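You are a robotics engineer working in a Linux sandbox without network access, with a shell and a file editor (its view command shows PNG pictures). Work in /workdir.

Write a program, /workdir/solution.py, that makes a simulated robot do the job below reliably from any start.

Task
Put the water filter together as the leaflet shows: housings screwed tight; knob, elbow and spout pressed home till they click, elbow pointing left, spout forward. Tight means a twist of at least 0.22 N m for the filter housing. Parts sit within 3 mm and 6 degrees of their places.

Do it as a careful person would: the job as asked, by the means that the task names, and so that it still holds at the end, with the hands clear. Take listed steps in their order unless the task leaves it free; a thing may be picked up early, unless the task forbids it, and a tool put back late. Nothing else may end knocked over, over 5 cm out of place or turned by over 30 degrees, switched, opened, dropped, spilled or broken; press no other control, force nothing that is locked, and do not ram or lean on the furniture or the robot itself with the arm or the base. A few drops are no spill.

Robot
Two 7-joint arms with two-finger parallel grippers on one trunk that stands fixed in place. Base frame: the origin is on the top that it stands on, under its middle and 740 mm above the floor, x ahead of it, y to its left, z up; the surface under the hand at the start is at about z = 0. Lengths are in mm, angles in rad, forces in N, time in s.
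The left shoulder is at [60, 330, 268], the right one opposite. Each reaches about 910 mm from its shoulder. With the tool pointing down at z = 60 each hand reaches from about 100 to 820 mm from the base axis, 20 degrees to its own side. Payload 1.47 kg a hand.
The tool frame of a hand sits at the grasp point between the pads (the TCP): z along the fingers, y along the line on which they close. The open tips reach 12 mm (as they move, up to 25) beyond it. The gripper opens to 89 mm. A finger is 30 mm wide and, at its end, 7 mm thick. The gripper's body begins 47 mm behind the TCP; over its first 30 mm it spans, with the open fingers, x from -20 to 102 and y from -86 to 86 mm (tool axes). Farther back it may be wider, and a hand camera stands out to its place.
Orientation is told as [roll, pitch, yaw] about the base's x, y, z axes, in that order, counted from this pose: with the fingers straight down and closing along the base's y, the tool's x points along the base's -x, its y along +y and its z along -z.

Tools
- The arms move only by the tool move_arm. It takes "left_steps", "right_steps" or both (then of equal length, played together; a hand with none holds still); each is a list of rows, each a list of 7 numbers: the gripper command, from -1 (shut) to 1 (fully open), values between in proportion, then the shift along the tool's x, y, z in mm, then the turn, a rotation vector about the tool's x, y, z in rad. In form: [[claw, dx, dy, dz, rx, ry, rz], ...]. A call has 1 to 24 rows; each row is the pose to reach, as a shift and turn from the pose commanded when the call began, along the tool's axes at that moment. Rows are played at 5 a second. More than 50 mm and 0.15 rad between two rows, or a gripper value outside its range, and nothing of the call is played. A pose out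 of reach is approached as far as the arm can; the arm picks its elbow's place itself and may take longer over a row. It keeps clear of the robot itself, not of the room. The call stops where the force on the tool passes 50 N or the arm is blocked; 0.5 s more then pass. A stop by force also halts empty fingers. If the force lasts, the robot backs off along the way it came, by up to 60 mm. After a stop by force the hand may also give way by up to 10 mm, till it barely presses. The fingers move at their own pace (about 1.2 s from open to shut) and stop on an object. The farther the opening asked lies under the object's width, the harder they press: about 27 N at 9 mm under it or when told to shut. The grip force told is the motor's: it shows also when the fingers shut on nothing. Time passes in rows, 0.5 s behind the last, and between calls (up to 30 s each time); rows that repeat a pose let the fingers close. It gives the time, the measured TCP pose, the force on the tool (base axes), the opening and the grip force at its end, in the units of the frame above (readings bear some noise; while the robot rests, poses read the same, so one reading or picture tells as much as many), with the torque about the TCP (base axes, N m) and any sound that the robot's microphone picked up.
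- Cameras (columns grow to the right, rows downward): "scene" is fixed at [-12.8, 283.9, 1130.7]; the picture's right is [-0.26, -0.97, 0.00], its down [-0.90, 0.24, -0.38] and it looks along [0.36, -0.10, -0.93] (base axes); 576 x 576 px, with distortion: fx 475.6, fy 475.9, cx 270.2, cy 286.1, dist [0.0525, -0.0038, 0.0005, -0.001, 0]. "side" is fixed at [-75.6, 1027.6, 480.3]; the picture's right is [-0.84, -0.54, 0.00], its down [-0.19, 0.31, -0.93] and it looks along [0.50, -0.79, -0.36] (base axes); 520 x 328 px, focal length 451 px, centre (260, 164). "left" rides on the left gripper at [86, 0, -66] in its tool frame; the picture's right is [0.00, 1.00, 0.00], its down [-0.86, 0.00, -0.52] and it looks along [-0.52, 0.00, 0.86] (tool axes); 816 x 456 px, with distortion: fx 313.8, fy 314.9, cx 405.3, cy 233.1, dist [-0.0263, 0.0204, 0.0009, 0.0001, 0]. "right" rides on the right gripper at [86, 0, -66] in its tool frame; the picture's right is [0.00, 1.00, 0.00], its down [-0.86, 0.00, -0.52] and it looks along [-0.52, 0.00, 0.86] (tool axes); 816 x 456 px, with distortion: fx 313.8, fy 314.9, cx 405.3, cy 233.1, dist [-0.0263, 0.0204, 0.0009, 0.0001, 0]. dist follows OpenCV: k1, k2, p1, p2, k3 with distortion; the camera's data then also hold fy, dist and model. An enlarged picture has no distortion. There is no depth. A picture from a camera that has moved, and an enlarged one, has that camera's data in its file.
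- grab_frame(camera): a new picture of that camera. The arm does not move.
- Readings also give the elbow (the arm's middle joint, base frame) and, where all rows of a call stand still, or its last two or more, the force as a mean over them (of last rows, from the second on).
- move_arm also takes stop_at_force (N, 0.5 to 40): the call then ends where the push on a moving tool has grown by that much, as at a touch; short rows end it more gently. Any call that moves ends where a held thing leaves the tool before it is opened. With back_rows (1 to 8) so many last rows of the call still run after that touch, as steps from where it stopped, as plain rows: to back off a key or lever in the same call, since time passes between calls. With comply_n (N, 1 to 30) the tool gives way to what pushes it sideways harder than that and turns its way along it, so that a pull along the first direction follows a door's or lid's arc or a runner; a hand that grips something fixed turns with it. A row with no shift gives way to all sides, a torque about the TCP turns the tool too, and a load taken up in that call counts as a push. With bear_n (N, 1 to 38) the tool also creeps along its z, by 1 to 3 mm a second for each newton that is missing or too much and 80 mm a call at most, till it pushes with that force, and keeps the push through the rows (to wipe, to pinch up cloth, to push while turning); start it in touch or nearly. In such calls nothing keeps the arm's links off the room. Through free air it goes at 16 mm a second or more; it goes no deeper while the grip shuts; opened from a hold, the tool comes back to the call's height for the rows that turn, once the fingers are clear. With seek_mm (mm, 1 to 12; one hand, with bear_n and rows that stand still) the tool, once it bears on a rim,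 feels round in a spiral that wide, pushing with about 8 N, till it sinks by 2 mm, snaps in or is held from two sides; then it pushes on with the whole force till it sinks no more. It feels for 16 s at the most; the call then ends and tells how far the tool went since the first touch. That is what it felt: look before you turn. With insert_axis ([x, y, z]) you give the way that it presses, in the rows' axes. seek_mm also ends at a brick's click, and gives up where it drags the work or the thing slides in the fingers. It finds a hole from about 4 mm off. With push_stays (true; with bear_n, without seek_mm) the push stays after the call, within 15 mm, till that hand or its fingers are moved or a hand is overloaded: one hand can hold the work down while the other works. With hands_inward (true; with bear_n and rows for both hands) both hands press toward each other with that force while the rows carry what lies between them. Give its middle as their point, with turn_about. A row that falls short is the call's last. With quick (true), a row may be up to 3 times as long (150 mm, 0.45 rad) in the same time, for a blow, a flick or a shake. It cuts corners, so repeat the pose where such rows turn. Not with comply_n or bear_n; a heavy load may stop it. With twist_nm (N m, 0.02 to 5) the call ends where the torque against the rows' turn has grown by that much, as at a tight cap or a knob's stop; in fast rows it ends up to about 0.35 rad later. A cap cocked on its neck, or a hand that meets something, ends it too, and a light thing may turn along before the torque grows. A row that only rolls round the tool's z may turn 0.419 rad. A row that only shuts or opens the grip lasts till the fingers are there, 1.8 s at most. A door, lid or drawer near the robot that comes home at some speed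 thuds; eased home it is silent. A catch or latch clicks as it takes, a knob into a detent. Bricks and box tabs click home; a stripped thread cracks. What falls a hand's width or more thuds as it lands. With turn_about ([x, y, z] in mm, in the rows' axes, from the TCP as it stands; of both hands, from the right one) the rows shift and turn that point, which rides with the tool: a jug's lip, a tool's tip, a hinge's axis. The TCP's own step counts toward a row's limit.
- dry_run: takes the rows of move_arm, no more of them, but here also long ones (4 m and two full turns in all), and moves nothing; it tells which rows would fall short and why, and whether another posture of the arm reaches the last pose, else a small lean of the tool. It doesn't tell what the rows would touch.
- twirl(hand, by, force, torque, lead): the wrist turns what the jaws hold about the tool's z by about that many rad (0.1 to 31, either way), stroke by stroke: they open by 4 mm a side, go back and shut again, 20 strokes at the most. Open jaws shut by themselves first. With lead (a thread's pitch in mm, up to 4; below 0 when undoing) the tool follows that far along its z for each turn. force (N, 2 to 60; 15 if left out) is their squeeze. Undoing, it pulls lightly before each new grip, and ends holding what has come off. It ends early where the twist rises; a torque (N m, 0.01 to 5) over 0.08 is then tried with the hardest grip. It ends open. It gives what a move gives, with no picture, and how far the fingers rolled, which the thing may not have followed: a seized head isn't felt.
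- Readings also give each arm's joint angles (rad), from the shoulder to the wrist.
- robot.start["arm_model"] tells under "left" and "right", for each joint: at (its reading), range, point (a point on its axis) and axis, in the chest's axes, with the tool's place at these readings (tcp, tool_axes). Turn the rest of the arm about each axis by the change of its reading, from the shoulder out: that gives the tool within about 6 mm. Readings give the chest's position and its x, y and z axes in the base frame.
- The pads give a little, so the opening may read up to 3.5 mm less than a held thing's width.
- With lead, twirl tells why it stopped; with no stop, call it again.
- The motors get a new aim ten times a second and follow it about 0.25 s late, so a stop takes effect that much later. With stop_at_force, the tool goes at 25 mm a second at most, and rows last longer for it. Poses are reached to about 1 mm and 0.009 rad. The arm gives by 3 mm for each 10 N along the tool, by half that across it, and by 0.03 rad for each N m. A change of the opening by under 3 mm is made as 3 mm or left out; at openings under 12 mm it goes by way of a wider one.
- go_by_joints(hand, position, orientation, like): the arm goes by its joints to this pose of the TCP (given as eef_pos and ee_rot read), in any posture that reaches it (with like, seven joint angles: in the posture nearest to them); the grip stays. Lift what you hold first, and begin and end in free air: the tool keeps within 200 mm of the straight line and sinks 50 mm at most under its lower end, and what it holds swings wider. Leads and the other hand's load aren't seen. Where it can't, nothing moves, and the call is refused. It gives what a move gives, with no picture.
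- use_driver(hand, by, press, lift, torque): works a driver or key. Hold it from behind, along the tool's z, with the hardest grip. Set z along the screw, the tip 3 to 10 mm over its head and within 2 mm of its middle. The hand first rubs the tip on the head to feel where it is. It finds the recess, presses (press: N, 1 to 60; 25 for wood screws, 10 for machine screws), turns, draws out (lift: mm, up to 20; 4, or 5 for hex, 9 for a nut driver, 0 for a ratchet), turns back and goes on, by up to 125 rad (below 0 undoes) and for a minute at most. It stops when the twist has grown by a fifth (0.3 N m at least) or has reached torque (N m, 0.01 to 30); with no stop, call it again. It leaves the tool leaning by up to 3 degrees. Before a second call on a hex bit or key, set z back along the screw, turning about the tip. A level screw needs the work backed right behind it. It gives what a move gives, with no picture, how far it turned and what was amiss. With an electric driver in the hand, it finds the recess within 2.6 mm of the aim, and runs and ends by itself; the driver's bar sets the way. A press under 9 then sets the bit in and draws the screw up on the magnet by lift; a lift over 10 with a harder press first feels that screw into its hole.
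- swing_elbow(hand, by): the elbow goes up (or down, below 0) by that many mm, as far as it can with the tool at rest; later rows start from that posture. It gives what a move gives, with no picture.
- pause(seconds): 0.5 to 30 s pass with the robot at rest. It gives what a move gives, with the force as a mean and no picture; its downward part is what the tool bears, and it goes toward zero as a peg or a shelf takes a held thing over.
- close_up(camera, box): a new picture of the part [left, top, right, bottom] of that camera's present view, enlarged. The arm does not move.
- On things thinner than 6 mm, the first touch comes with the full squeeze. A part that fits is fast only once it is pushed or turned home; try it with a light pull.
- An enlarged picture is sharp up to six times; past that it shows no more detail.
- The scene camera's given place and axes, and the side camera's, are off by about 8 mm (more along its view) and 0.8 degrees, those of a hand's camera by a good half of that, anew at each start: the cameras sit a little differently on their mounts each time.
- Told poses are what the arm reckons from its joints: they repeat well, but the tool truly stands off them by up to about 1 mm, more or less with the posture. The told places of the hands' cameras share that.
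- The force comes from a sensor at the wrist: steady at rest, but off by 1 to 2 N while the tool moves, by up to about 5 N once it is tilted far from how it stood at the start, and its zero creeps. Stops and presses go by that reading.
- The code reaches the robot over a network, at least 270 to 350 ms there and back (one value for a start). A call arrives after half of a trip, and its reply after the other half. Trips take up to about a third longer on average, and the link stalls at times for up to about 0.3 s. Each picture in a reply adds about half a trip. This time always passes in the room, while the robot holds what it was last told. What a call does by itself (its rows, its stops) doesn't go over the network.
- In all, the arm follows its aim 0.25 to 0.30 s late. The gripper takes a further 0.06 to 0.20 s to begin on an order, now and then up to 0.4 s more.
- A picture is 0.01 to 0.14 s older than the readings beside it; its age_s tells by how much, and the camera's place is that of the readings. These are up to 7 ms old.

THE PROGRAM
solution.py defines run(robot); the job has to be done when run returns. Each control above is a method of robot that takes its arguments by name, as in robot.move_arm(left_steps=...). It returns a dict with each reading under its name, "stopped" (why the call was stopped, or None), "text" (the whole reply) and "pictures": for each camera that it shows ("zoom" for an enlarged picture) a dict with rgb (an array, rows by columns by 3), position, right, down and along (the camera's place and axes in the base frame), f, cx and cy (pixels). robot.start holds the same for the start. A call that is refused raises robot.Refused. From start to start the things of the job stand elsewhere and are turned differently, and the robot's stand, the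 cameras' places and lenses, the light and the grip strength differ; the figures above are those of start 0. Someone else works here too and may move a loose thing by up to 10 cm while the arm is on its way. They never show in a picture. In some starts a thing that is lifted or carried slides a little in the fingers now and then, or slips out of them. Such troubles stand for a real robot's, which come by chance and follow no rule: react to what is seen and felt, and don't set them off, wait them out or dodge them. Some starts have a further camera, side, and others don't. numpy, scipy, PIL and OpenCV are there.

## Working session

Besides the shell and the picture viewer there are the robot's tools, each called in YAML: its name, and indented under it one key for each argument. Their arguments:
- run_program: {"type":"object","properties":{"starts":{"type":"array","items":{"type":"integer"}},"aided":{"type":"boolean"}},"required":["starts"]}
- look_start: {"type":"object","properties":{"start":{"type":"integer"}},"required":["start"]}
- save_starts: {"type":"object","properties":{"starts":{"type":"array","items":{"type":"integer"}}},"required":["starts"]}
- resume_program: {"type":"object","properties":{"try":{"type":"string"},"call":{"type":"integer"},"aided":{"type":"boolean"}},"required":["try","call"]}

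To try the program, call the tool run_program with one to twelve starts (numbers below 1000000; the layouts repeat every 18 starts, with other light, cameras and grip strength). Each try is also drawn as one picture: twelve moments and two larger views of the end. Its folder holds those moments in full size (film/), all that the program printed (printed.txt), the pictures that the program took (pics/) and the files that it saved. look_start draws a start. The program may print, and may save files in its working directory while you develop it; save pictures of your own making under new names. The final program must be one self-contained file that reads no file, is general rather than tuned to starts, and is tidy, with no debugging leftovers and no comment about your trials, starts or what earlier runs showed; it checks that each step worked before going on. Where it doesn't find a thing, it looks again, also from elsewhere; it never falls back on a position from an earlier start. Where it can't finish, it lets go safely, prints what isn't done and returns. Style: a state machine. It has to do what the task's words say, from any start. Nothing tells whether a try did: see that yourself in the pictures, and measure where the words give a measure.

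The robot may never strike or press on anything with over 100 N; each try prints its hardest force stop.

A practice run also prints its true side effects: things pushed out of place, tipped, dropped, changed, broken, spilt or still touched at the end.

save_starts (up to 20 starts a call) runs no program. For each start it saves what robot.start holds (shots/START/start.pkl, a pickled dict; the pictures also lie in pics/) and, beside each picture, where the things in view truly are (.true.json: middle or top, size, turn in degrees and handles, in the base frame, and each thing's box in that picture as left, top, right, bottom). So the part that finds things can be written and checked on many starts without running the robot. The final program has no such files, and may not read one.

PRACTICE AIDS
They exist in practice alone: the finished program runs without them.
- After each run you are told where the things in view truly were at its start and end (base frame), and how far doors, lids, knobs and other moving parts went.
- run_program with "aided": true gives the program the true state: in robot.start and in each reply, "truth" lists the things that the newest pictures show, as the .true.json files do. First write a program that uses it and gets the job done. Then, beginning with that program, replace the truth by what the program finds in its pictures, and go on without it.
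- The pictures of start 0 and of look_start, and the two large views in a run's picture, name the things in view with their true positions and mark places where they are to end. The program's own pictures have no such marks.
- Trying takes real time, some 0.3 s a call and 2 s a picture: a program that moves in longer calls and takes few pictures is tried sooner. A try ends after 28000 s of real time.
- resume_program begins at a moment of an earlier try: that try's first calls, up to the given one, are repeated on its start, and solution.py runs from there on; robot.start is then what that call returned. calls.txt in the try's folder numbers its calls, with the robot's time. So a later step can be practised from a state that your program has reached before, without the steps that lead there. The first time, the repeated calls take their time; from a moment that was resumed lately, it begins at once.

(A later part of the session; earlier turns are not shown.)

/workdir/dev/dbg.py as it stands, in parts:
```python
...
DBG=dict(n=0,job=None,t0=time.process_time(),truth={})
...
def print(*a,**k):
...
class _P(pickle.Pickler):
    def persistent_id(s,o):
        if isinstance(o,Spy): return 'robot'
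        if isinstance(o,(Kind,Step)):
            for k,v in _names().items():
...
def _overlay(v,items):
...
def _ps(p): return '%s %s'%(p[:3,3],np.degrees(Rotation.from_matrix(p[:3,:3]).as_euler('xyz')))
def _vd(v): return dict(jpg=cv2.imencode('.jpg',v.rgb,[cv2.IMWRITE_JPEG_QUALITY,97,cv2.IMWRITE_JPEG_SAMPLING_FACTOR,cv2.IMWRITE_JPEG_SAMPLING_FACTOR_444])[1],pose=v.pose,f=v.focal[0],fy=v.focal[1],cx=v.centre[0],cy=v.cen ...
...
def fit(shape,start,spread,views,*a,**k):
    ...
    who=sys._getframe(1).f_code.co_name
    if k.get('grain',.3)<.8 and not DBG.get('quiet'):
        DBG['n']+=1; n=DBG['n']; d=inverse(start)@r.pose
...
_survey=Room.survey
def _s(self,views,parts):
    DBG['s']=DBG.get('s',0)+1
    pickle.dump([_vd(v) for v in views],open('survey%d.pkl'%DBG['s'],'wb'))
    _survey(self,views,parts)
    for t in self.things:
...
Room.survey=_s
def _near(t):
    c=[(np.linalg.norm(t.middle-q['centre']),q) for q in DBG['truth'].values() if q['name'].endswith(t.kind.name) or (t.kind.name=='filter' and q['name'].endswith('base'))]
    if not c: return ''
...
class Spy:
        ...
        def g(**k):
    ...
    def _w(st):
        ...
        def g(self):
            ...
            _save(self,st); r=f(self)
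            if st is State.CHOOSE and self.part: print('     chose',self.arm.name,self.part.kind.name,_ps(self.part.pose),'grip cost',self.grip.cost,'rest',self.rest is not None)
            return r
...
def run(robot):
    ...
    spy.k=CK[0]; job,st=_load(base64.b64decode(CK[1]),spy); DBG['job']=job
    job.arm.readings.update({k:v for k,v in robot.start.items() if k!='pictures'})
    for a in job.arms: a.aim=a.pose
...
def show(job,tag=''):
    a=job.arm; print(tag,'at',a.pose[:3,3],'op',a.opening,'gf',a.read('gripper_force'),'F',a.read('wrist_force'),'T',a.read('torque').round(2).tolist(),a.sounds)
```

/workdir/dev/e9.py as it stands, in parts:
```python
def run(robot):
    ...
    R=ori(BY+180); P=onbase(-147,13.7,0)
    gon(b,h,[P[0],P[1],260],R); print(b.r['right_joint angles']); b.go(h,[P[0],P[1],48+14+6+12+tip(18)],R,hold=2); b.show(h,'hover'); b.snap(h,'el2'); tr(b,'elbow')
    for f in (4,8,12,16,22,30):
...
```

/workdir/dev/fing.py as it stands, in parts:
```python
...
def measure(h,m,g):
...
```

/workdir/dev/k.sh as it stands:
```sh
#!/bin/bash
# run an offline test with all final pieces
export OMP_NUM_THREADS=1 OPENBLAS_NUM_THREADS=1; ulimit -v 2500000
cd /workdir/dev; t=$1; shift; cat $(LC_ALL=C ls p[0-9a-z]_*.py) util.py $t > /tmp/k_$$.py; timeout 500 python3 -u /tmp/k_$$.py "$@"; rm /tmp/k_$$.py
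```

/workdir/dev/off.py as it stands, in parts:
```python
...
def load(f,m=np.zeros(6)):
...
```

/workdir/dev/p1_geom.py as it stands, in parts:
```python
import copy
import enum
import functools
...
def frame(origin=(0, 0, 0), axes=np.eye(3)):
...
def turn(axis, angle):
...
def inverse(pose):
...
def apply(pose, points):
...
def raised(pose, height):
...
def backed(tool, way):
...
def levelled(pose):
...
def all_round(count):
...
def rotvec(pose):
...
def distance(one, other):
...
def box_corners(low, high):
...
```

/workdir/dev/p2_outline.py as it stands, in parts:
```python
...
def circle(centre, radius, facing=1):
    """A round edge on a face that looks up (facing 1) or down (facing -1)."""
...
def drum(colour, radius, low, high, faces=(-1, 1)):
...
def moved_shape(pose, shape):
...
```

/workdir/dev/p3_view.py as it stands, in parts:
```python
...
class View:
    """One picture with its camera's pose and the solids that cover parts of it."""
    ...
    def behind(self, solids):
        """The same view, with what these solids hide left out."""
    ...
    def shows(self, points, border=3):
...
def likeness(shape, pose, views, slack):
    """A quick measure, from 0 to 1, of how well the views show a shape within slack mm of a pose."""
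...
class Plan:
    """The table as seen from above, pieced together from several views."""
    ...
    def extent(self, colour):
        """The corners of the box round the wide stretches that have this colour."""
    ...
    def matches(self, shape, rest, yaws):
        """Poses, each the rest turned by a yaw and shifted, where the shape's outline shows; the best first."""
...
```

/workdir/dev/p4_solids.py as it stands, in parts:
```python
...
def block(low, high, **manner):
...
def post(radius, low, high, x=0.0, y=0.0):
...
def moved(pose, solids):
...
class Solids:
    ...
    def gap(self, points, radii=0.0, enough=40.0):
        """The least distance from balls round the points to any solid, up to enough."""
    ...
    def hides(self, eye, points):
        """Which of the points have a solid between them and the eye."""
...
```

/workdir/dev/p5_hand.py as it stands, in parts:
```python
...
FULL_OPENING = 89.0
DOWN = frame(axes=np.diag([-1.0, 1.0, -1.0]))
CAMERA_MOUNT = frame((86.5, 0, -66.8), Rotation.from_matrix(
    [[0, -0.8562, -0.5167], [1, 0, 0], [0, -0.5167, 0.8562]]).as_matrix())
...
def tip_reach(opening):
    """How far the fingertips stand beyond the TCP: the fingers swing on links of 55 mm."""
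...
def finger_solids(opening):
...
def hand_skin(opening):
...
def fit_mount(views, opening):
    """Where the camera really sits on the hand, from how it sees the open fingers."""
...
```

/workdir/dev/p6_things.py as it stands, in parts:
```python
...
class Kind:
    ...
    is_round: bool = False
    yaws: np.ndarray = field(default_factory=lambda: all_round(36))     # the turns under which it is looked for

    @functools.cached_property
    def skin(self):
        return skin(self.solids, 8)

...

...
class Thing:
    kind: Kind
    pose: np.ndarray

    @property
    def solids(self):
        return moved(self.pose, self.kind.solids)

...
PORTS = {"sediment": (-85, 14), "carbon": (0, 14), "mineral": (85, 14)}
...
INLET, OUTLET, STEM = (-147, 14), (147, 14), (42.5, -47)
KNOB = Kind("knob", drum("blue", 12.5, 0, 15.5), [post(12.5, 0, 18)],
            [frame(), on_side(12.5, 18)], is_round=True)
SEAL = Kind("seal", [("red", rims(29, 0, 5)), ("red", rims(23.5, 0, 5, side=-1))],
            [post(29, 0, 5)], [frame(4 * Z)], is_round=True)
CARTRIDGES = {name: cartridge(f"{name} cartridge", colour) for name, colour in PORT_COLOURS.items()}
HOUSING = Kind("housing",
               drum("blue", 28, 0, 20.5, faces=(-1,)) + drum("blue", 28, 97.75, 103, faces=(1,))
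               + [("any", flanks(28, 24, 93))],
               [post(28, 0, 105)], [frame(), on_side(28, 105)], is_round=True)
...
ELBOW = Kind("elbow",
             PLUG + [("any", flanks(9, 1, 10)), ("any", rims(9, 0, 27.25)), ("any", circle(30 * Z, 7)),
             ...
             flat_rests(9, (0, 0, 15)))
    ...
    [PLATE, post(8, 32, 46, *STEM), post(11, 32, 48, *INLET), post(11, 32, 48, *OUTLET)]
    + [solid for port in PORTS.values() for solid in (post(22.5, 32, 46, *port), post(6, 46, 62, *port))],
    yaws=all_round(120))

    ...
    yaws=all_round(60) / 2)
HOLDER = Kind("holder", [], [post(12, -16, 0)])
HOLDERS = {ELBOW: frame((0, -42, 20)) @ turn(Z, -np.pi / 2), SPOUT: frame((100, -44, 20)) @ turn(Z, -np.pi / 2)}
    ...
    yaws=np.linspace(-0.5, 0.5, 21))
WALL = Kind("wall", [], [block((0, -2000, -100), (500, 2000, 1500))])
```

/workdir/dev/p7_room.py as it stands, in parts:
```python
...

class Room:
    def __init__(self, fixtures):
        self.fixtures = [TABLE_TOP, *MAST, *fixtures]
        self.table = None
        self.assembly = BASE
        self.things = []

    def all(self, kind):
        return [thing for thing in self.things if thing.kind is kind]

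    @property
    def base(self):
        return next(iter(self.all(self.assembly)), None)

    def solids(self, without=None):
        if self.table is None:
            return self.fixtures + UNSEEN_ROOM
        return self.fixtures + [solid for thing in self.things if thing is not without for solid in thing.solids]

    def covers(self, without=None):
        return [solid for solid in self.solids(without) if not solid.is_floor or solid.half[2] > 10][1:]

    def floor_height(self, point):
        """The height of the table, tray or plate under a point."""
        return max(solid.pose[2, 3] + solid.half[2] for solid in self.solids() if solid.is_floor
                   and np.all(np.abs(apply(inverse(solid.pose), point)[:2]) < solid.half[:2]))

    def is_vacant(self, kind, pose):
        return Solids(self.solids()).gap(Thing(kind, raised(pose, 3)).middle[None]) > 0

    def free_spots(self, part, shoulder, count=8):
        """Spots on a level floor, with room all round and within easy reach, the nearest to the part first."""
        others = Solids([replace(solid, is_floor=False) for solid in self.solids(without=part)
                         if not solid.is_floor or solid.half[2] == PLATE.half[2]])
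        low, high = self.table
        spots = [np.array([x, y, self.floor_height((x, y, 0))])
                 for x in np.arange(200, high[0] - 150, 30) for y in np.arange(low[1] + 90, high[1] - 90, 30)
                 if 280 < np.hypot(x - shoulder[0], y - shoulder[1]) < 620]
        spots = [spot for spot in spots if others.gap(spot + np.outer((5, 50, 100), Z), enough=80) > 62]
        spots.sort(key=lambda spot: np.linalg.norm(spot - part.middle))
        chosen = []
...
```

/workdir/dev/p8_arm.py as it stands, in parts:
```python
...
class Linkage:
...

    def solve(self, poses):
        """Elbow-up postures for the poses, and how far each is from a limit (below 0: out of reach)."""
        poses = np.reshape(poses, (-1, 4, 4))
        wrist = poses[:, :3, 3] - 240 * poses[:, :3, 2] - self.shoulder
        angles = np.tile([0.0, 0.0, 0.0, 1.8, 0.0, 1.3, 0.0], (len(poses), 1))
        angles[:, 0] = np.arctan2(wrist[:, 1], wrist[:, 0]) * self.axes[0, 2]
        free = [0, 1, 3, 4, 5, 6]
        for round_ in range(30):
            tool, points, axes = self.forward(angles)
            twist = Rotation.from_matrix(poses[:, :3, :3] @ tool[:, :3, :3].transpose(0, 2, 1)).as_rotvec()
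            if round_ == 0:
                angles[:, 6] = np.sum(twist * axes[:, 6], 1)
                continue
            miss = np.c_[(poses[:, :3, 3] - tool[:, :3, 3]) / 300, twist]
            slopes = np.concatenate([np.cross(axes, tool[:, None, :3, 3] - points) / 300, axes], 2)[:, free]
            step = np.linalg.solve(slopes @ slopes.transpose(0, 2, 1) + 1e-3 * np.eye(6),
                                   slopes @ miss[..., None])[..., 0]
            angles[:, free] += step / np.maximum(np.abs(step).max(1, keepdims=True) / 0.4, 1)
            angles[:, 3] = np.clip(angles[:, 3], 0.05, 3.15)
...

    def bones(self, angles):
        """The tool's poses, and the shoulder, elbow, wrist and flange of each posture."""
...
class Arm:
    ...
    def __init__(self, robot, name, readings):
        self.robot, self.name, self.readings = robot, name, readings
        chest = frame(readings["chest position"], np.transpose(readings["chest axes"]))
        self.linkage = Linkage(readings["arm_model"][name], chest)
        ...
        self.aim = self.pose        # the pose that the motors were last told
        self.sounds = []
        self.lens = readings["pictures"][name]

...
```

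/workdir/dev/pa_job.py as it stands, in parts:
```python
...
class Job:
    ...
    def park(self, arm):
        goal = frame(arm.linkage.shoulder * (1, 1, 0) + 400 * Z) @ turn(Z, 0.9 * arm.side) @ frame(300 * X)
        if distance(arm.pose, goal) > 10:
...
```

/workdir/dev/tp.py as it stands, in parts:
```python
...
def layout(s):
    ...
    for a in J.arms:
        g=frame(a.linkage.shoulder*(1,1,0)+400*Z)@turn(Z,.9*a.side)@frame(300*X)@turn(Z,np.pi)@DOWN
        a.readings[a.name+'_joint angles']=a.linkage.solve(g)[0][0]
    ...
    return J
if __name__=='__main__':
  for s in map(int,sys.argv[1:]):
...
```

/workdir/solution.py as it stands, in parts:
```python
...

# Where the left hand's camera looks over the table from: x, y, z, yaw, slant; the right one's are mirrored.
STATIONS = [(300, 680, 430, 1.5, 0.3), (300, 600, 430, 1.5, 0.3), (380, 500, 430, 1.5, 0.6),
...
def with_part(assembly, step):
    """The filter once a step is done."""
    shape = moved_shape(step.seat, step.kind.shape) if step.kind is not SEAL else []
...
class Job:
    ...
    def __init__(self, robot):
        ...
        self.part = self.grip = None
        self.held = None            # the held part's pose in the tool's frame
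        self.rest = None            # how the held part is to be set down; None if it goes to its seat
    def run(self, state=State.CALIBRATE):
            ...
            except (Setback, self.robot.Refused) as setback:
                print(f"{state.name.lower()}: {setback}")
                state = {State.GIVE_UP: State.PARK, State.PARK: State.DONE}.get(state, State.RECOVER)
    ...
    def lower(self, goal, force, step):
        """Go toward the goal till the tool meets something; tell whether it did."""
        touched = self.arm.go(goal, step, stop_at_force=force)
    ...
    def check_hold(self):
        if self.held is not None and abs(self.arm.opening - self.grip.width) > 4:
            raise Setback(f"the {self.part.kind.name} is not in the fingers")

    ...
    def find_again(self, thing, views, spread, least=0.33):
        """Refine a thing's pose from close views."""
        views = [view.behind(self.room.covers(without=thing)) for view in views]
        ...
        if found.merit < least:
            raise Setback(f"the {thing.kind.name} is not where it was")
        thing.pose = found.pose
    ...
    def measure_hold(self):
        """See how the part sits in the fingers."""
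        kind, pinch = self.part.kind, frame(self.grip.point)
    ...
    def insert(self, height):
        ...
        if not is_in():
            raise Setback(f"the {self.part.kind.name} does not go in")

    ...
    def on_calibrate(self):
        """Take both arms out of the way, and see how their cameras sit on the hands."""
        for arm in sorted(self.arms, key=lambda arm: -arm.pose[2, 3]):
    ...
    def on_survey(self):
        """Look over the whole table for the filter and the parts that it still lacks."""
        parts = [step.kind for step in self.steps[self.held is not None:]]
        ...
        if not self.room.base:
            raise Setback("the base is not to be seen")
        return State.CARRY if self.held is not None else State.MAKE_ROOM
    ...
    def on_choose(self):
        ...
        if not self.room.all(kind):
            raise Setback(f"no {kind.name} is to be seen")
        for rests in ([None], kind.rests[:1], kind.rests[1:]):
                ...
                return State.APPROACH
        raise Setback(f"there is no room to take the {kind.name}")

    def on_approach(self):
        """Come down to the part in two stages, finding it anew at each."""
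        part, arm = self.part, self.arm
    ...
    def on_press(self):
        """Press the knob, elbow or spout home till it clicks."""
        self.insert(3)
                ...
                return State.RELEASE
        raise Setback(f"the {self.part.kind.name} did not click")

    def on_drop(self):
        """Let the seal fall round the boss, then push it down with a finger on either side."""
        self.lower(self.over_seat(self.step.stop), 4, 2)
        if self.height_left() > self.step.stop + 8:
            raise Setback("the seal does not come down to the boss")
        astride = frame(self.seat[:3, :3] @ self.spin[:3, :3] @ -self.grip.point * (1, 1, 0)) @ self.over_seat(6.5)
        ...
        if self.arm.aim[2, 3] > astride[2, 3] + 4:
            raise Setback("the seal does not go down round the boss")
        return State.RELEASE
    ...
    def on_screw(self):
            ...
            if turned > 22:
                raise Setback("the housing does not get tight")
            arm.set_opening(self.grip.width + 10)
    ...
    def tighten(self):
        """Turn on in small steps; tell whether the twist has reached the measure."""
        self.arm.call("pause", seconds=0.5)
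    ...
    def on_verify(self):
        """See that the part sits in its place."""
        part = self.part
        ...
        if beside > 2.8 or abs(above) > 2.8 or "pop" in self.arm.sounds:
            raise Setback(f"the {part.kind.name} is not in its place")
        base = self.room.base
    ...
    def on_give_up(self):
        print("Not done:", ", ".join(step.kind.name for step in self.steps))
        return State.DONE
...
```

View /workdir/pics/a.png

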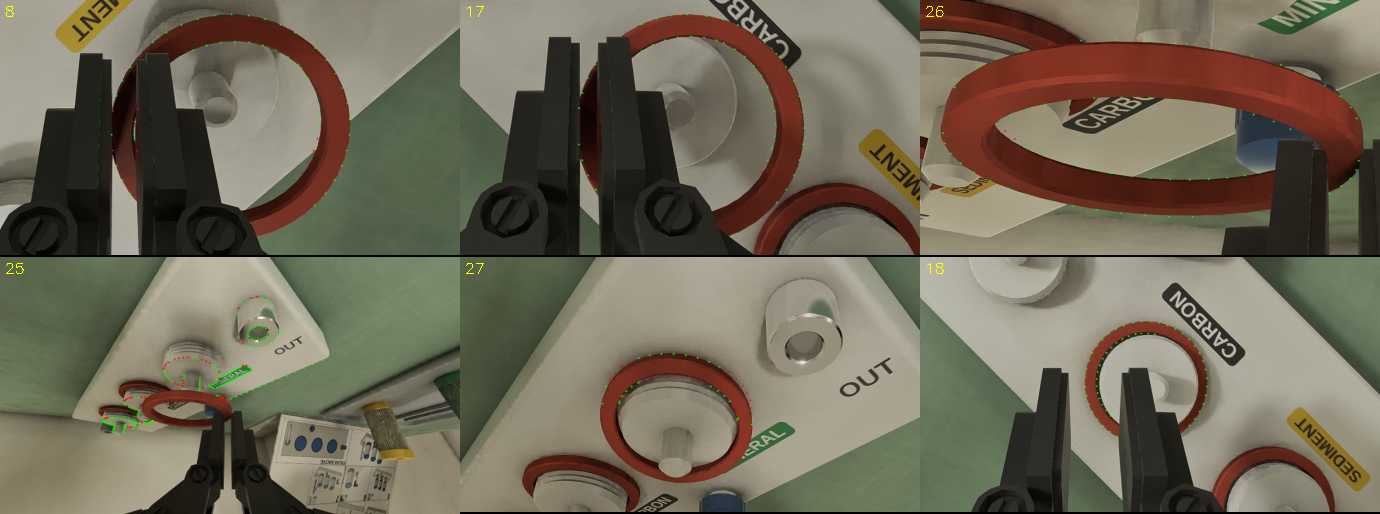

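```bash
cd /workdir/dev; cat > t12.py <<'EOF'
exec(open('tp.py').read().split("if __name__")[0])
def room(J,pose,idx):
    out=[]
    for i in idx:
        b=Thing(functools.reduce(with_part,STEPS[:i],BASE),pose); st=STEPS[i]
        G=[g for g in GRIPS[st.kind] if g.cost<6]
        out.append(max(J.seat_place(a,g,st,b)[0]+g.cost for a in J.arms for g in G))
    return np.array(out)
for s in map(int,sys.argv[1:]):
    J=layout(s); R=J.room; B=R.base
    R.things=[t for t in R.things if t.kind in (WALL,LEAFLET,BASE,TRAY)]
    print('==',s,'base',B.pose[:2,3],'yaw %.0f'%np.degrees(np.arctan2(B.pose[1,0],B.pose[0,0])),'wall',R.table[1][0],'in',apply(B.pose,(*INLET,0))[:2],'out',apply(B.pose,(*OUTLET,0))[:2],'leaf',R.all(LEAFLET)[0].pose[:2,3])
    for d in (0,20,40):
        p=frame((-d,0,0))@B.pose
        print('  ',d,room(J,p,(7,8,9,10,11)),'gap to trays %.0f'%Solids([replace(x,is_floor=False) for t in R.all(TRAY) for x in t.solids]).gap(Thing(BASE,p).skin))
EOF
./k.sh t12.py 1 3 6 7 10 11 13 15
```

```text
== 1 base [ 375.78 -282.81] yaw 24 wall 639.0 in [ 235.95 -330.29] out [ 504.12 -209.79] leaf [434.05  91.25]
   0 [24.07 24.98 26.2   0.76 29.39] gap to trays 40
   20 [16.06 24.74 26.2   0.58 29.39] gap to trays 40
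   40 [17.12 24.5  26.14 -2.78 29.39] gap to trays 40
== 3 base [523.12 -35.13] yaw 32 wall 738.0 in [ 391.4  -101.89] out [639.86  55.29] leaf [540.94 343.42]
   0 [29.44 25.61 23.3  24.   17.73] gap to trays 40
   20 [29.44 25.61 26.2  23.79 29.39] gap to trays 40
   40 [29.44 25.61 26.2  23.58 29.39] gap to trays 40
== 6 base [ 552.48 -278.06] yaw -173 wall 738.0 in [ 700.09 -273.72] out [ 408.36 -310.18] leaf [543.42 140.3 ]
   0 [23.14 25.61 23.73  -inf 29.39] gap to trays 40
   20 [23.48 25.61 23.73  -inf 29.25] gap to trays 40
   40 [31.51 25.61 23.73  -inf 29.02] gap to trays 40
== 7 base [538.41   8.11] yaw 22 wall 741.0 in [396.66 -33.26] out [669.81  75.5 ] leaf [547.75 420.12]
   0 [30.36 25.61 26.2  26.33 26.44] gap to trays 40
   20 [30.47 25.61 26.2  26.49 28.62] gap to trays 40
   40 [30.58 25.61 26.2  26.66 29.39] gap to trays 40
== 10 base [ 338.96 -269.34] yaw 38 wall 639.0 in [ 214.99 -349.58] out [ 445.54 -167.14] leaf [446.16 161.25]
   0 [12.64 24.54 26.13  -inf 29.39] gap to trays 35
   20 [ -inf 24.31 25.88  -inf 29.39] gap to trays 28
   40 [16.03 24.09 25.65  -inf 29.39] gap to trays 29
== 11 base [ 438.62 -258.35] yaw -24 wall 639.0 in [ 309.77 -186.21] out [ 578.76 -304.87] leaf [444.21 144.57]
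   0 [29.81 25.61 15.63 19.89 23.21] gap to trays 40
   20 [29.91 25.61 26.2  19.89 28.03] gap to trays 40
   40 [30.01 25.47 26.2  19.89 29.39] gap to trays 40
== 13 base [ 528.59 -261.73] yaw -164 wall 741.0 in [ 673.82 -235.03] out [ 391.02 -315.37] leaf [544.79 143.93]
   0 [26.19 25.61 23.73  -inf 29.28] gap to trays 40
   20 [31.51 25.61 23.73  -inf 29.04] gap to trays 40
   40 [31.51 25.61 23.57  -inf 28.82] gap to trays 40
== 15 base [ 517.06 -303.54] yaw -163 wall 741.0 in [ 661.79 -274.25] out [ 380.46 -359.63] leaf [544.19 146.07]
   0 [31.51 25.61 23.73 11.85 29.17] gap to trays 25
   20 [31.51 25.61 23.68 11.83 28.94] gap to trays 24
   40 [31.51 25.61 23.42 17.2  28.72] gap to trays 23
```

```bash
cd /workdir/dev; python3 - <<'EOF'
s=open('p8_arm.py').read()
s=s.replace('''    def solve(self, poses):
        """Elbow-up postures for the poses, and how far each is from a limit (below 0: out of reach)."""
        poses = np.reshape(poses, (-1, 4, 4))
        wrist = poses[:, :3, 3] - 240 * poses[:, :3, 2] - self.shoulder
        angles = np.tile([0.0, 0.0, 0.0, 1.8, 0.0, 1.3, 0.0], (len(poses), 1))
''','''    def solve(self, poses):
        """Elbow-up postures for the poses, and how far each is from a limit (below 0: out of reach).

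        The elbow swings aside only where that gets the wrist's last joint off its stop.
        """
        poses = np.reshape(poses, (-1, 4, 4))
        angles, leeway = self.solve_with_swing(poses, 0.0)
        cramped = np.flatnonzero(np.abs(angles[:, 6]) > self.high[6] - 0.2)
        for swing in (0.7, -0.7) if len(cramped) else ():
            swung, spare = self.solve_with_swing(poses[cramped], swing)
            better = spare > np.where(swing > 0, leeway[cramped], 10 * leeway[cramped] - 1.3).clip(leeway[cramped])
            angles[cramped[better]], leeway[cramped[better]] = swung[better], spare[better]
        return angles, leeway

    def solve_with_swing(self, poses, swing):
        wrist = poses[:, :3, 3] - 240 * poses[:, :3, 2] - self.shoulder
        angles = np.tile([0.0, 0.0, swing, 1.8, 0.0, 1.3, 0.0], (len(poses), 1))
''')
s=s.replace("            better = spare > np.where(swing > 0, leeway[cramped], 10 * leeway[cramped] - 1.3).clip(leeway[cramped])\n","            better = (leeway[cramped] < 0.2) & (spare > leeway[cramped])\n")
open('p8_arm.py','w').write(s)
for f in ('pa_job.py','tp.py'):
    s=open(f).read()
    s=s.replace("turn(Z, 0.9 * arm.side) @ frame(300 * X)","turn(Z, 1.45 * arm.side) @ frame(380 * X)").replace("turn(Z,.9*a.side)@frame(300*X)","turn(Z,1.45*a.side)@frame(380*X)")
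    open(f,'w').write(s)
EOF
cat > t10.py <<'EOF'
exec(open('tp.py').read().split("if __name__")[0])
J=layout(9); a=J.arms[0]; print(a.read('joint angles'))
for r in (260,400,640):
  for z in (85,245):
    p=frame((60+r,330,z))@DOWN
    print(r,z,*[a.linkage.solve_with_swing(p[None],w) for w in (.7,)])
EOF
./k.sh t10.py; ./k.sh t12.py 1 6 10 13 15 | grep -v "^   20"
```

```text
[-1.45 -0.3   0.    1.86 -0.    1.59  0.  ]
260 85 (array([[-0.59, -0.59,  0.7 ,  2.93,  0.54,  0.76,  2.75]]), array([0.23]))
260 245 (array([[-1.01, -1.09,  0.7 ,  2.58,  0.61,  1.54,  2.49]]), array([0.57]))
400 85 (array([[-0.7 ,  0.02,  0.7 ,  2.49, -0.02,  0.64, -3.13]]), array([-0.07]))
400 245 (array([[-0.77, -0.33,  0.7 ,  2.24,  0.23,  1.16,  2.95]]), array([0.1]))
640 85 (array([[-0.48,  0.86,  0.7 ,  1.39, -0.58,  1.1 , -2.83]]), array([0.22]))
640 245 (array([[-0.41,  0.72,  0.7 ,  1.11, -0.44,  1.45, -2.93]]), array([0.13]))
== 1 base [ 375.78 -282.81] yaw 24 wall 639.0 in [ 235.95 -330.29] out [ 504.12 -209.79] leaf [434.05  91.25]
   0 [25.89 24.98 26.2   1.81 29.39] gap to trays 40
   40 [17.12 24.5  26.14 -2.78 29.39] gap to trays 40
== 6 base [ 552.48 -278.06] yaw -173 wall 738.0 in [ 700.09 -273.72] out [ 408.36 -310.18] leaf [543.42 140.3 ]
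   0 [23.14 25.61 23.73  -inf 29.39] gap to trays 40
   40 [31.51 25.61 23.73  -inf 29.02] gap to trays 40
== 10 base [ 338.96 -269.34] yaw 38 wall 639.0 in [ 214.99 -349.58] out [ 445.54 -167.14] leaf [446.16 161.25]
   0 [12.64 24.54 26.13  -inf 29.39] gap to trays 35
   40 [16.03 24.09 25.65  -inf 29.39] gap to trays 29
== 13 base [ 528.59 -261.73] yaw -164 wall 741.0 in [ 673.82 -235.03] out [ 391.02 -315.37] leaf [544.79 143.93]
   0 [26.19 25.61 23.73  8.92 29.28] gap to trays 40
   40 [31.51 25.61 23.57 12.24 28.82] gap to trays 40
== 15 base [ 517.06 -303.54] yaw -163 wall 741.0 in [ 661.79 -274.25] out [ 380.46 -359.63] leaf [544.19 146.07]
   0 [31.51 25.61 23.73 12.67 29.17] gap to trays 25
   40 [31.51 25.61 23.42 17.2  28.72] gap to trays 23
```

```bash
cd /workdir/dev; python3 - <<'EOF'
s=open('p8_arm.py').read()
a=s.index("    def solve(self"); b=s.index("    def bones")
s=s[:a]+'''    def solve(self, poses):
        """Elbow-up postures for the poses, and how far each is from a limit (below 0: out of reach).

        The elbow swings aside only as far as it takes to keep the last joint off its stops.
        """
        poses = np.reshape(poses, (-1, 4, 4))
        wrist = poses[:, :3, 3] - 240 * poses[:, :3, 2] - self.shoulder
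        angles = np.tile([0.0, 0.0, 0.0, 1.8, 0.0, 1.3, 0.0], (len(poses), 1))
        angles[:, 0] = np.arctan2(wrist[:, 1], wrist[:, 0]) * self.axes[0, 2]
        misses, slopes = self.misses(angles, poses)
        angles[:, 6] = np.sum(misses[:, 3:] * slopes[:, 6, 3:], 1)
        angles, leeway = self.settle(angles, poses, fixed=2)
        most = self.high[6] - 0.2
        if (cramped := np.abs(angles[:, 6]) > most).any():
            angles[:, 6] = np.clip(angles[:, 6], -most, most)
            angles[cramped], leeway[cramped] = self.settle(angles[cramped], poses[cramped], fixed=6)
        return angles, leeway

    def misses(self, angles, poses):
        """The shift and turn that each posture lacks, and how each joint moves the tool."""
        tool, points, axes = self.forward(angles)
        twist = Rotation.from_matrix(poses[:, :3, :3] @ tool[:, :3, :3].transpose(0, 2, 1)).as_rotvec()
        return (np.c_[(poses[:, :3, 3] - tool[:, :3, 3]) / 300, twist],
                np.concatenate([np.cross(axes, tool[:, None, :3, 3] - points) / 300, axes], 2))

    def settle(self, angles, poses, fixed):
        """Damped least squares, with one joint held."""
        for _ in range(30):
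            misses, slopes = self.misses(angles, poses)
            slopes[:, fixed] = 0
            step = np.linalg.solve(slopes @ slopes.transpose(0, 2, 1) + 1e-3 * np.eye(7),
                                   slopes @ misses[..., None])[..., 0]
            angles = angles + step / np.maximum(np.abs(step).max(1, keepdims=True) / 0.4, 1)
            angles[:, 3] = np.clip(angles[:, 3], 0.05, 3.14)
        angles = (angles + np.pi) % (2 * np.pi) - np.pi
        leeway = np.minimum(angles - self.low, self.high - angles).min(1)
        return angles, np.where(np.linalg.norm(misses, axis=1) < 3e-3, leeway, -1.0)

'''+s[b:]
open('p8_arm.py','w').write(s)
EOF
cat > t10.py <<'EOF'
exec(open('tp.py').read().split("if __name__")[0])
J=layout(9); a=J.arms[0]
for r in (260,330,400,480,640):
  for z in (85,245):
    p=frame((60+r,330,z))@turn(Z,.001)@DOWN
    q,l=a.linkage.solve(p); print(r,z,q,l,a.linkage.bones(q)[1][0,1])
for s,d in ((10,0),(6,40)):
    J=layout(s); R=J.room; R.things=[t for t in R.things if t.kind in (WALL,LEAFLET,BASE,TRAY)]
    b=Thing(functools.reduce(with_part,STEPS[:10],BASE),frame((-d,0,0))@R.base.pose); seat=b.pose@STEPS[10].seat
    for a in J.arms:
        for g in GRIPS[ELBOW][:2]:
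            t=seat@g.tool; q,l=a.linkage.solve([t,raised(t,70),raised(t,160)])
            print(s,a.name,l,q[0],[a.gaps(q,Solids(x),hand_skin(32)).round() for x in (R.solids(without=R.base),b.solids[-4:],J.arms[a is J.arms[0]].solids())])
EOF
./k.sh t10.py
```

```text
260 85 [[ 0.44 -0.54 -0.53  2.94 -0.4   0.72 -2.85]] [0.2] [-29.07 401.22 542.94]
260 245 [[ 0.47 -0.83 -0.37  2.62 -0.28  1.33 -2.85]] [0.2] [-95.03 430.19 501.51]
330 85 [[ 0.83 -0.31 -0.88  2.71 -0.39  0.66 -2.85]] [0.2] [ 52.26 399.02 557.46]
330 245 [[ 0.65 -0.59 -0.54  2.44 -0.31  1.23 -2.85]] [0.2] [-22.9  427.   536.93]
400 85 [[-1.5   0.24  1.49  2.47 -0.38  0.69 -2.85]] [0.2] [117.51 400.55 551.44]
400 245 [[ 1.   -0.41 -0.89  2.23 -0.34  1.19 -2.85]] [0.2] [ 48.54 424.4  550.09]
480 85 [[-0.83  0.36  0.85  2.17 -0.4   0.77 -2.85]] [0.2] [181.63 404.19 529.43]
480 245 [[-1.42  0.35  1.57  1.95 -0.38  1.22 -2.85]] [0.2] [126.91 422.01 543.11]
640 85 [[-0.45  0.84  0.65  1.39 -0.53  1.09 -2.85]] [0.2] [295.51 408.22 432.63]
640 245 [[-0.51  0.8   0.93  1.1  -0.61  1.51 -2.85]] [0.2] [282.73 406.51 450.25]
10 left [ 1.01  0.87 -1.  ] [ 1.35  0.99  0.    0.96 -0.    1.2   2.02] [array([16., 23., 21.]), array([10., 21., 40.]), array([22., 21., 20.])]
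10 left [ 1.01  0.87 -1.  ] [ 1.35  0.99  0.    0.96 -0.    1.2  -1.13] [array([16., 23., 19.]), array([12., 21., 40.]), array([22., 21., 20.])]
10 right [-1.    0.08  0.35] [-0.12 -1.32  0.    3.14 -0.    1.18 -0.79] [array([-9.,  6., 23.]), array([-7., 21., 40.]), array([40., 40., 40.])]
10 right [-1.    0.08  0.35] [-0.12 -1.32  0.    3.14 -0.    1.18  2.35] [array([-9.,  6., 23.]), array([-7., 21., 40.]), array([40., 40., 40.])]
6 left [-1. -1. -1.] [ 0.79  1.35  0.    0.34 -0.    1.39 -2.23] [array([40., 40., 40.]), array([ 6., 31., 40.]), array([40., 40., 40.])]
6 left [-1. -1. -1.] [ 0.79  1.35  0.    0.34 -0.    1.39  0.91] [array([40., 40., 40.]), array([ 6., 31., 40.]), array([40., 40., 40.])]
6 right [0.2 0.2 0.2] [ 0.54  0.68 -0.57  1.61  0.42  0.97  2.85] [array([18., 18., 18.]), array([10., 21., 40.]), array([40., 40., 40.])]
6 right [1.46 1.55 1.43] [ 0.09  0.6   0.    1.63  0.    0.91 -0.03] [array([-33., -33., -33.]), array([12., 21., 40.]), array([40., 40., 40.])]
```

```bash
cd /workdir/dev; cat > p9_plan.py <<'EOF'


# --------------------------------------------------------------------------------------
# Grips, and choosing where an arm has room for them
# --------------------------------------------------------------------------------------

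SPARE = 14.0        # how much wider than a part the fingers open for it
AMPLE = 22.0        # more room than this is worth nothing
STROKE = 1.3        # how far the hand turns a housing at a time


@dataclass
class Grip:
    point: np.ndarray       # where the fingers pinch, in the part's frame
    tool: np.ndarray        # the tool's pose in the part's frame
    width: float            # the opening while the part is held
    cost: float             # how much more room it must leave than the plainest grip to be chosen

    @property
    def is_straight(self):
        return self.tool[2, 2] < -0.999

    def way_out(self, kind):
        """How far the tool has to back off till the fingertips are clear of the part."""
        points = apply(inverse(self.tool), kind.skin)
        return tip_reach(self.width) - points[np.abs(points[:, 0]) < 25, 2].min() + 12


def grips(point, width, depth, pitches=(0,), shifts=(0,), turns=(0,), cost=0.0):
    """Grips with the fingertips depth beyond the point, pitched either way about the line on which they close.

    A shift above 0 brings the fingertips' lower corner toward the point.
    """
    return [Grip(np.array(point, float),
                 frame(point) @ turn(Z, yaw) @ turn(Y, side * pitch) @ DOWN
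                 @ frame((side * shift, 0, depth - tip_reach(width))),
                 width, cost + 10 * pitch + 0.3 * abs(shift))
            for pitch in pitches for shift in shifts for yaw in turns for side in ((1, -1) if pitch or shift else (1,))]


BOTH_SIDES, CROSSWISE = (0, np.pi), (np.pi / 2, -np.pi / 2)
GRIPS = {
    KNOB: grips((0, 0, 10), 25, 6, shifts=(0, 8)) + grips((0, 0, 10), 25, 3, (0.3, 0.5), (0, 7))
    + grips((0, 0, 8), 25, 0, (0.78,)) + grips((0, 0, 12), 25, 0, (0.78,), cost=4)
    + grips((0, 0, 9), 25, 8, (1.57,), (0, 8, -8)) + grips((0, 0, 6), 25, 0, (2.36,)),
    SEAL: [grip for side in (1, -1) for pitch, shift in ((0.3, 9), (0.55, 12))
           for grip in grips((0, 26 * side, 3), 6.5, 0.5, (pitch,), (shift,))],
    HOUSING: grips((0, 0, 88), 56, 13) + grips((0, 0, 72), 56, 12, (0.3, 0.6, 0.8, 1.0, 1.2))
    + grips((0, 0, 85), 56, 12, (1.45,)) + grips((0, 0, 52), 56, 14, (1.57,))
    + grips((0, 0, 30), 56, 12, (2.0, 2.4)),
    ELBOW: grips((0, 0, 20), 18, 8, turns=BOTH_SIDES) + grips((0, 0, 20), 18, 6, (0.25, 0.5), turns=BOTH_SIDES)
    + grips((8.5, 0, 20), 35, 5, (0.78,), (-9,), CROSSWISE) + grips((8.5, 0, 20), 35, 7, (1.57,), turns=CROSSWISE),
    SPOUT: grips((0, 0, 120), 10, 12, (0, 0.25, 0.5), turns=BOTH_SIDES)
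    + grips((0, 0, 20), 18, 5, (0.78,), (-9,), CROSSWISE) + grips((0, 0, 20), 18, 7, (1.57,), turns=CROSSWISE),
    BASE: grips((*PORTS["carbon"], 41), 45, 6, turns=all_round(12)),
    **dict.fromkeys(CARTRIDGES.values(), grips((0, 0, 72), 38, 13)
                    + grips((0, 0, 62), 38, 6, (0.3, 0.6, 0.8, 1.0, 1.2)) + grips((0, 0, 43), 38, 12, (1.57,))),
}


def spins(kind, pose, count=24):
    """The poses in which a part is the same as in this one; a leaning part's first has its y level."""
    if not kind.is_round:
        return [pose]
    start = np.arctan2(pose[2, 1], pose[2, 0]) if abs(pose[2, 2]) < 0.98 else 0.0
    return [pose @ turn(Z, start + angle) for angle in all_round(count)]


def best_place(arm, kind, grip, places, obstacles, sights, rise, stroke=0.0):
    """The merit and the index of the part's place where the arm has the best room and view with this grip.

    The hand has to come down to it from rise above, and to turn there by stroke.
    """
    tools = np.reshape(places, (-1, 4, 4)) @ grip.tool
    fingers = hand_skin(grip.width + SPARE)[:len(skin(finger_solids(grip.width + SPARE), 11))]
    indices = [index for index, tool in enumerate(tools) if tool[2, 2] < -0.05 and abs(tool[2, 1]) < 0.35
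               and obstacles.gap(apply(tool, fingers), enough=2) > 1.5]
    if not indices:
        return -np.inf, None
    way_out, tools = grip.way_out(kind), tools[indices]
    paths = np.array([[tool, backed(tool, way_out), raised(tool, rise / 2), raised(tool, rise),
                       raised(backed(tool, way_out), 35),
                       *(tool @ turn(Z, share * stroke) for share in (0.33, 0.67, 1) if stroke)] for tool in tools])
    angles, leeway = arm.linkage.solve(paths)
    angles, leeway = angles.reshape(len(paths), -1, 7), leeway.reshape(len(paths), -1).min(1)
    ease = (8 * np.minimum(leeway, 0.5) - 30 * np.abs(tools[:, 2, 1]) - grip.cost
            - np.maximum(0, -arm.side * tools[:, 1, 3]) / 25)
    best = -np.inf, None
    for k in np.argsort(-ease):
        if ease[k] + AMPLE + 7 < best[0]:
            break
        swung = np.abs(angles[k, :, 2]).max() > 0.01
        if leeway[k] > 0.1 and np.ptp(angles[k, :, 6]) < 2 and not (swung and stroke):
            gap = arm.gaps(angles[k], obstacles, hand_skin(grip.width + SPARE)).min()
            seen = View(arm.lens, paths[k, 2] @ arm.mount, [obstacles]).shows(sights(places[indices[k]]), 20).mean()
            merit = ease[k] + min(gap, AMPLE) + 8 * seen - 3 * swung
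            if gap > 1.5 and merit > best[0]:
                best = merit, indices[k]
    return best
EOF
cat > pa_job.py <<'EOF'


# --------------------------------------------------------------------------------------
# The job
# --------------------------------------------------------------------------------------


class State(enum.Enum):
    CALIBRATE, SURVEY, MAKE_ROOM, INSPECT, CHOOSE, APPROACH, GRIP, DRAG, CARRY, ALIGN = range(10)
    PRESS, DROP, SLIDE, SCREW, SET_DOWN, RELEASE, VERIFY, RECOVER, GIVE_UP, PARK, DONE = range(10, 21)


@dataclass(eq=False)
class Goal:
    """Where a part is to go, in the frame of its host: the filter, a holder or the floor."""

    kind: Kind
    places: list            # any of them will do
    entry: float            # how far above its place the part first meets the host
    fasten: State
    stop: float = 0.0       # how far above its place the hand brings it


def step(kind, seat, entry, fasten, stop=0.0):
    return Goal(kind, spins(kind, seat), entry, fasten, stop)


STEPS = [
    step(KNOB, frame((*STEM, 36)), 10, State.PRESS),
    *(step(SEAL, frame((*port, 32)), 30, State.DROP, stop=14) for port in PORTS.values()),
    *(step(CARTRIDGES[name], frame((*port, 46)), 16, State.SLIDE) for name, port in PORTS.items()),
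    *(step(HOUSING, frame((*port, 36.5)), 95.5, State.SCREW) for port in PORTS.values()),
    step(ELBOW, frame((*INLET, 48)) @ turn(Z, np.pi), 14, State.PRESS),
    step(SPOUT, frame((*OUTLET, 48)) @ turn(Z, -np.pi / 2), 14, State.PRESS),
]

# Where the left hand's camera looks over the table from: x, y, z, yaw, slant; the right one's are mirrored.
STATIONS = [(300, 680, 430, 1.5, 0.3), (300, 600, 430, 1.5, 0.3), (380, 500, 430, 1.5, 0.6),
            (380, 100, 430, 1.0, 0.3), (440, 300, 430, 0.0, 0.6), (380, 200, 430, -1.0, 0.3)]
FURTHER_STATIONS = [(240, 520, 380, 0.5, 0.3), (420, 600, 380, 0.0, 0.5), (420, 400, 400, -0.3, 0.0),
                    (280, 150, 380, -0.5, 0.3), (400, 40, 400, -0.4, 0.5)]

# The ways by which the bare base may be slid to make room for the hand; the short ones first.
SHIFTS = [way * turn(Z, angle)[:3, 0] for way in (20, 32, 42) for angle in np.pi + np.array([0, 0.8, -0.8, 1.6, -1.6, 3.1])]


def with_part(assembly, done):
    """The filter once a step is done."""
    seat = done.places[0]
    shape = moved_shape(seat, done.kind.shape) if done.kind is not SEAL else []
    return Kind("filter", assembly.shape + shape, assembly.solids + moved(seat, done.kind.solids), yaws=BASE.yaws)


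def looking_from(eye, yaw, slant):
    """The tool's pose that has the camera at the eye, looking down and by slant toward the heading yaw."""
    return frame(eye) @ turn(Z, yaw + np.pi) @ turn(Y, slant) @ DOWN @ frame(-CAMERA_MOUNT[:3, 3])


class Job:
    MOST_SETBACKS = 12      # in one step
    TIGHT = 0.45            # N m
    LEAD = 0.48             # mm that a housing sinks for a rad

    def __init__(self, robot):
        readings = dict(robot.start)
        self.robot = robot
        self.arms = [Arm(robot, name, readings) for name in ("left", "right")]
        cameras = [picture["position"] for name, picture in readings["pictures"].items() if name in ("scene", "side")]
        self.room = Room([post(70, 0, 330, *arm.linkage.shoulder[:2]) for arm in self.arms]
                         + [post(60, z - 60, z + 60, x, y) for x, y, z in cameras])
        self.steps = list(STEPS)    # those still to do
        self.setbacks = 0           # in this step
        self.misfits = 0            # how often the part has failed to go in since it was picked up
        self.has_clicked = False    # in this step
        self.trouble = None         # where something last went wrong
        self.shift = None           # by which the base is slid, once that is decided
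        self.arm = self.arms[0]     # the arm at work
        self.part = self.grip = None
        self.held = None            # the held part's pose in the tool's frame
        self.host = self.goal = None
        self.place = None           # the one of the goal's places that was chosen

    def run(self, state=State.CALIBRATE):
        while state is not State.DONE:
            try:
                state = getattr(self, "on_" + state.name.lower())()
            except (Setback, self.robot.Refused) as setback:
                print(f"{state.name.lower()}: {setback}")
                state = {State.GIVE_UP: State.PARK, State.PARK: State.DONE}.get(state, State.RECOVER)
                self.setbacks += 1

    # ---- What is known ----

    @property
    def step(self):
        return self.steps[0]

    @property
    def seat(self):
        return self.room.base.pose @ self.step.places[0]

    def offsets(self, pose):
        """How far a part stands beside its seat, how far above it, and by what angle it is off."""
        offset = inverse(self.seat) @ pose
        angle = np.arccos(min(offset[2, 2], 1)) if self.step.kind.is_round else np.linalg.norm(rotvec(offset))
        return np.hypot(*offset[:2, 3]), offset[2, 3], angle

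    def is_placed(self, pose):
        beside, above, angle = self.offsets(pose)
        return beside < 2.8 and abs(above) < 2.8 and angle < 0.09

    def has_entered(self, pose):
        """Whether the fitting already guides a part at this pose."""
        beside, above, _ = self.offsets(pose)
        return self.step.kind is not SEAL and beside < 4 and -5 < above < self.step.entry - 4 and pose[2, 2] > 0.995

    def over_place(self, height):
        return raised(self.host.pose @ self.place, height) @ inverse(self.held)

    def height_left(self):
        return self.arm.aim[2, 3] - self.over_place(0)[2, 3]

    def holds(self, arm):
        return arm is self.arm and self.held is not None

    def has_lost_part(self):
        return self.held is not None and abs(self.arm.opening - self.grip.width) > 4

    def obstacles(self, arm, solids):
        return Solids(solids + [solid for other in self.arms if other is not arm for solid in other.solids()])

    def riding_points(self, arm):
        points = hand_skin(round(arm.opening))
        return np.r_[points, apply(self.held, self.part.kind.skin)] if self.holds(arm) else points

    # ---- Planning ----

    def rate_pick(self, arm, grip, part):
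        """The merit of taking a part with this grip, and the part's pose that goes with it."""
        places, sights = spins(part.kind, part.pose), part.skin[::5]
        obstacles = self.obstacles(arm, self.room.solids(without=[part]))
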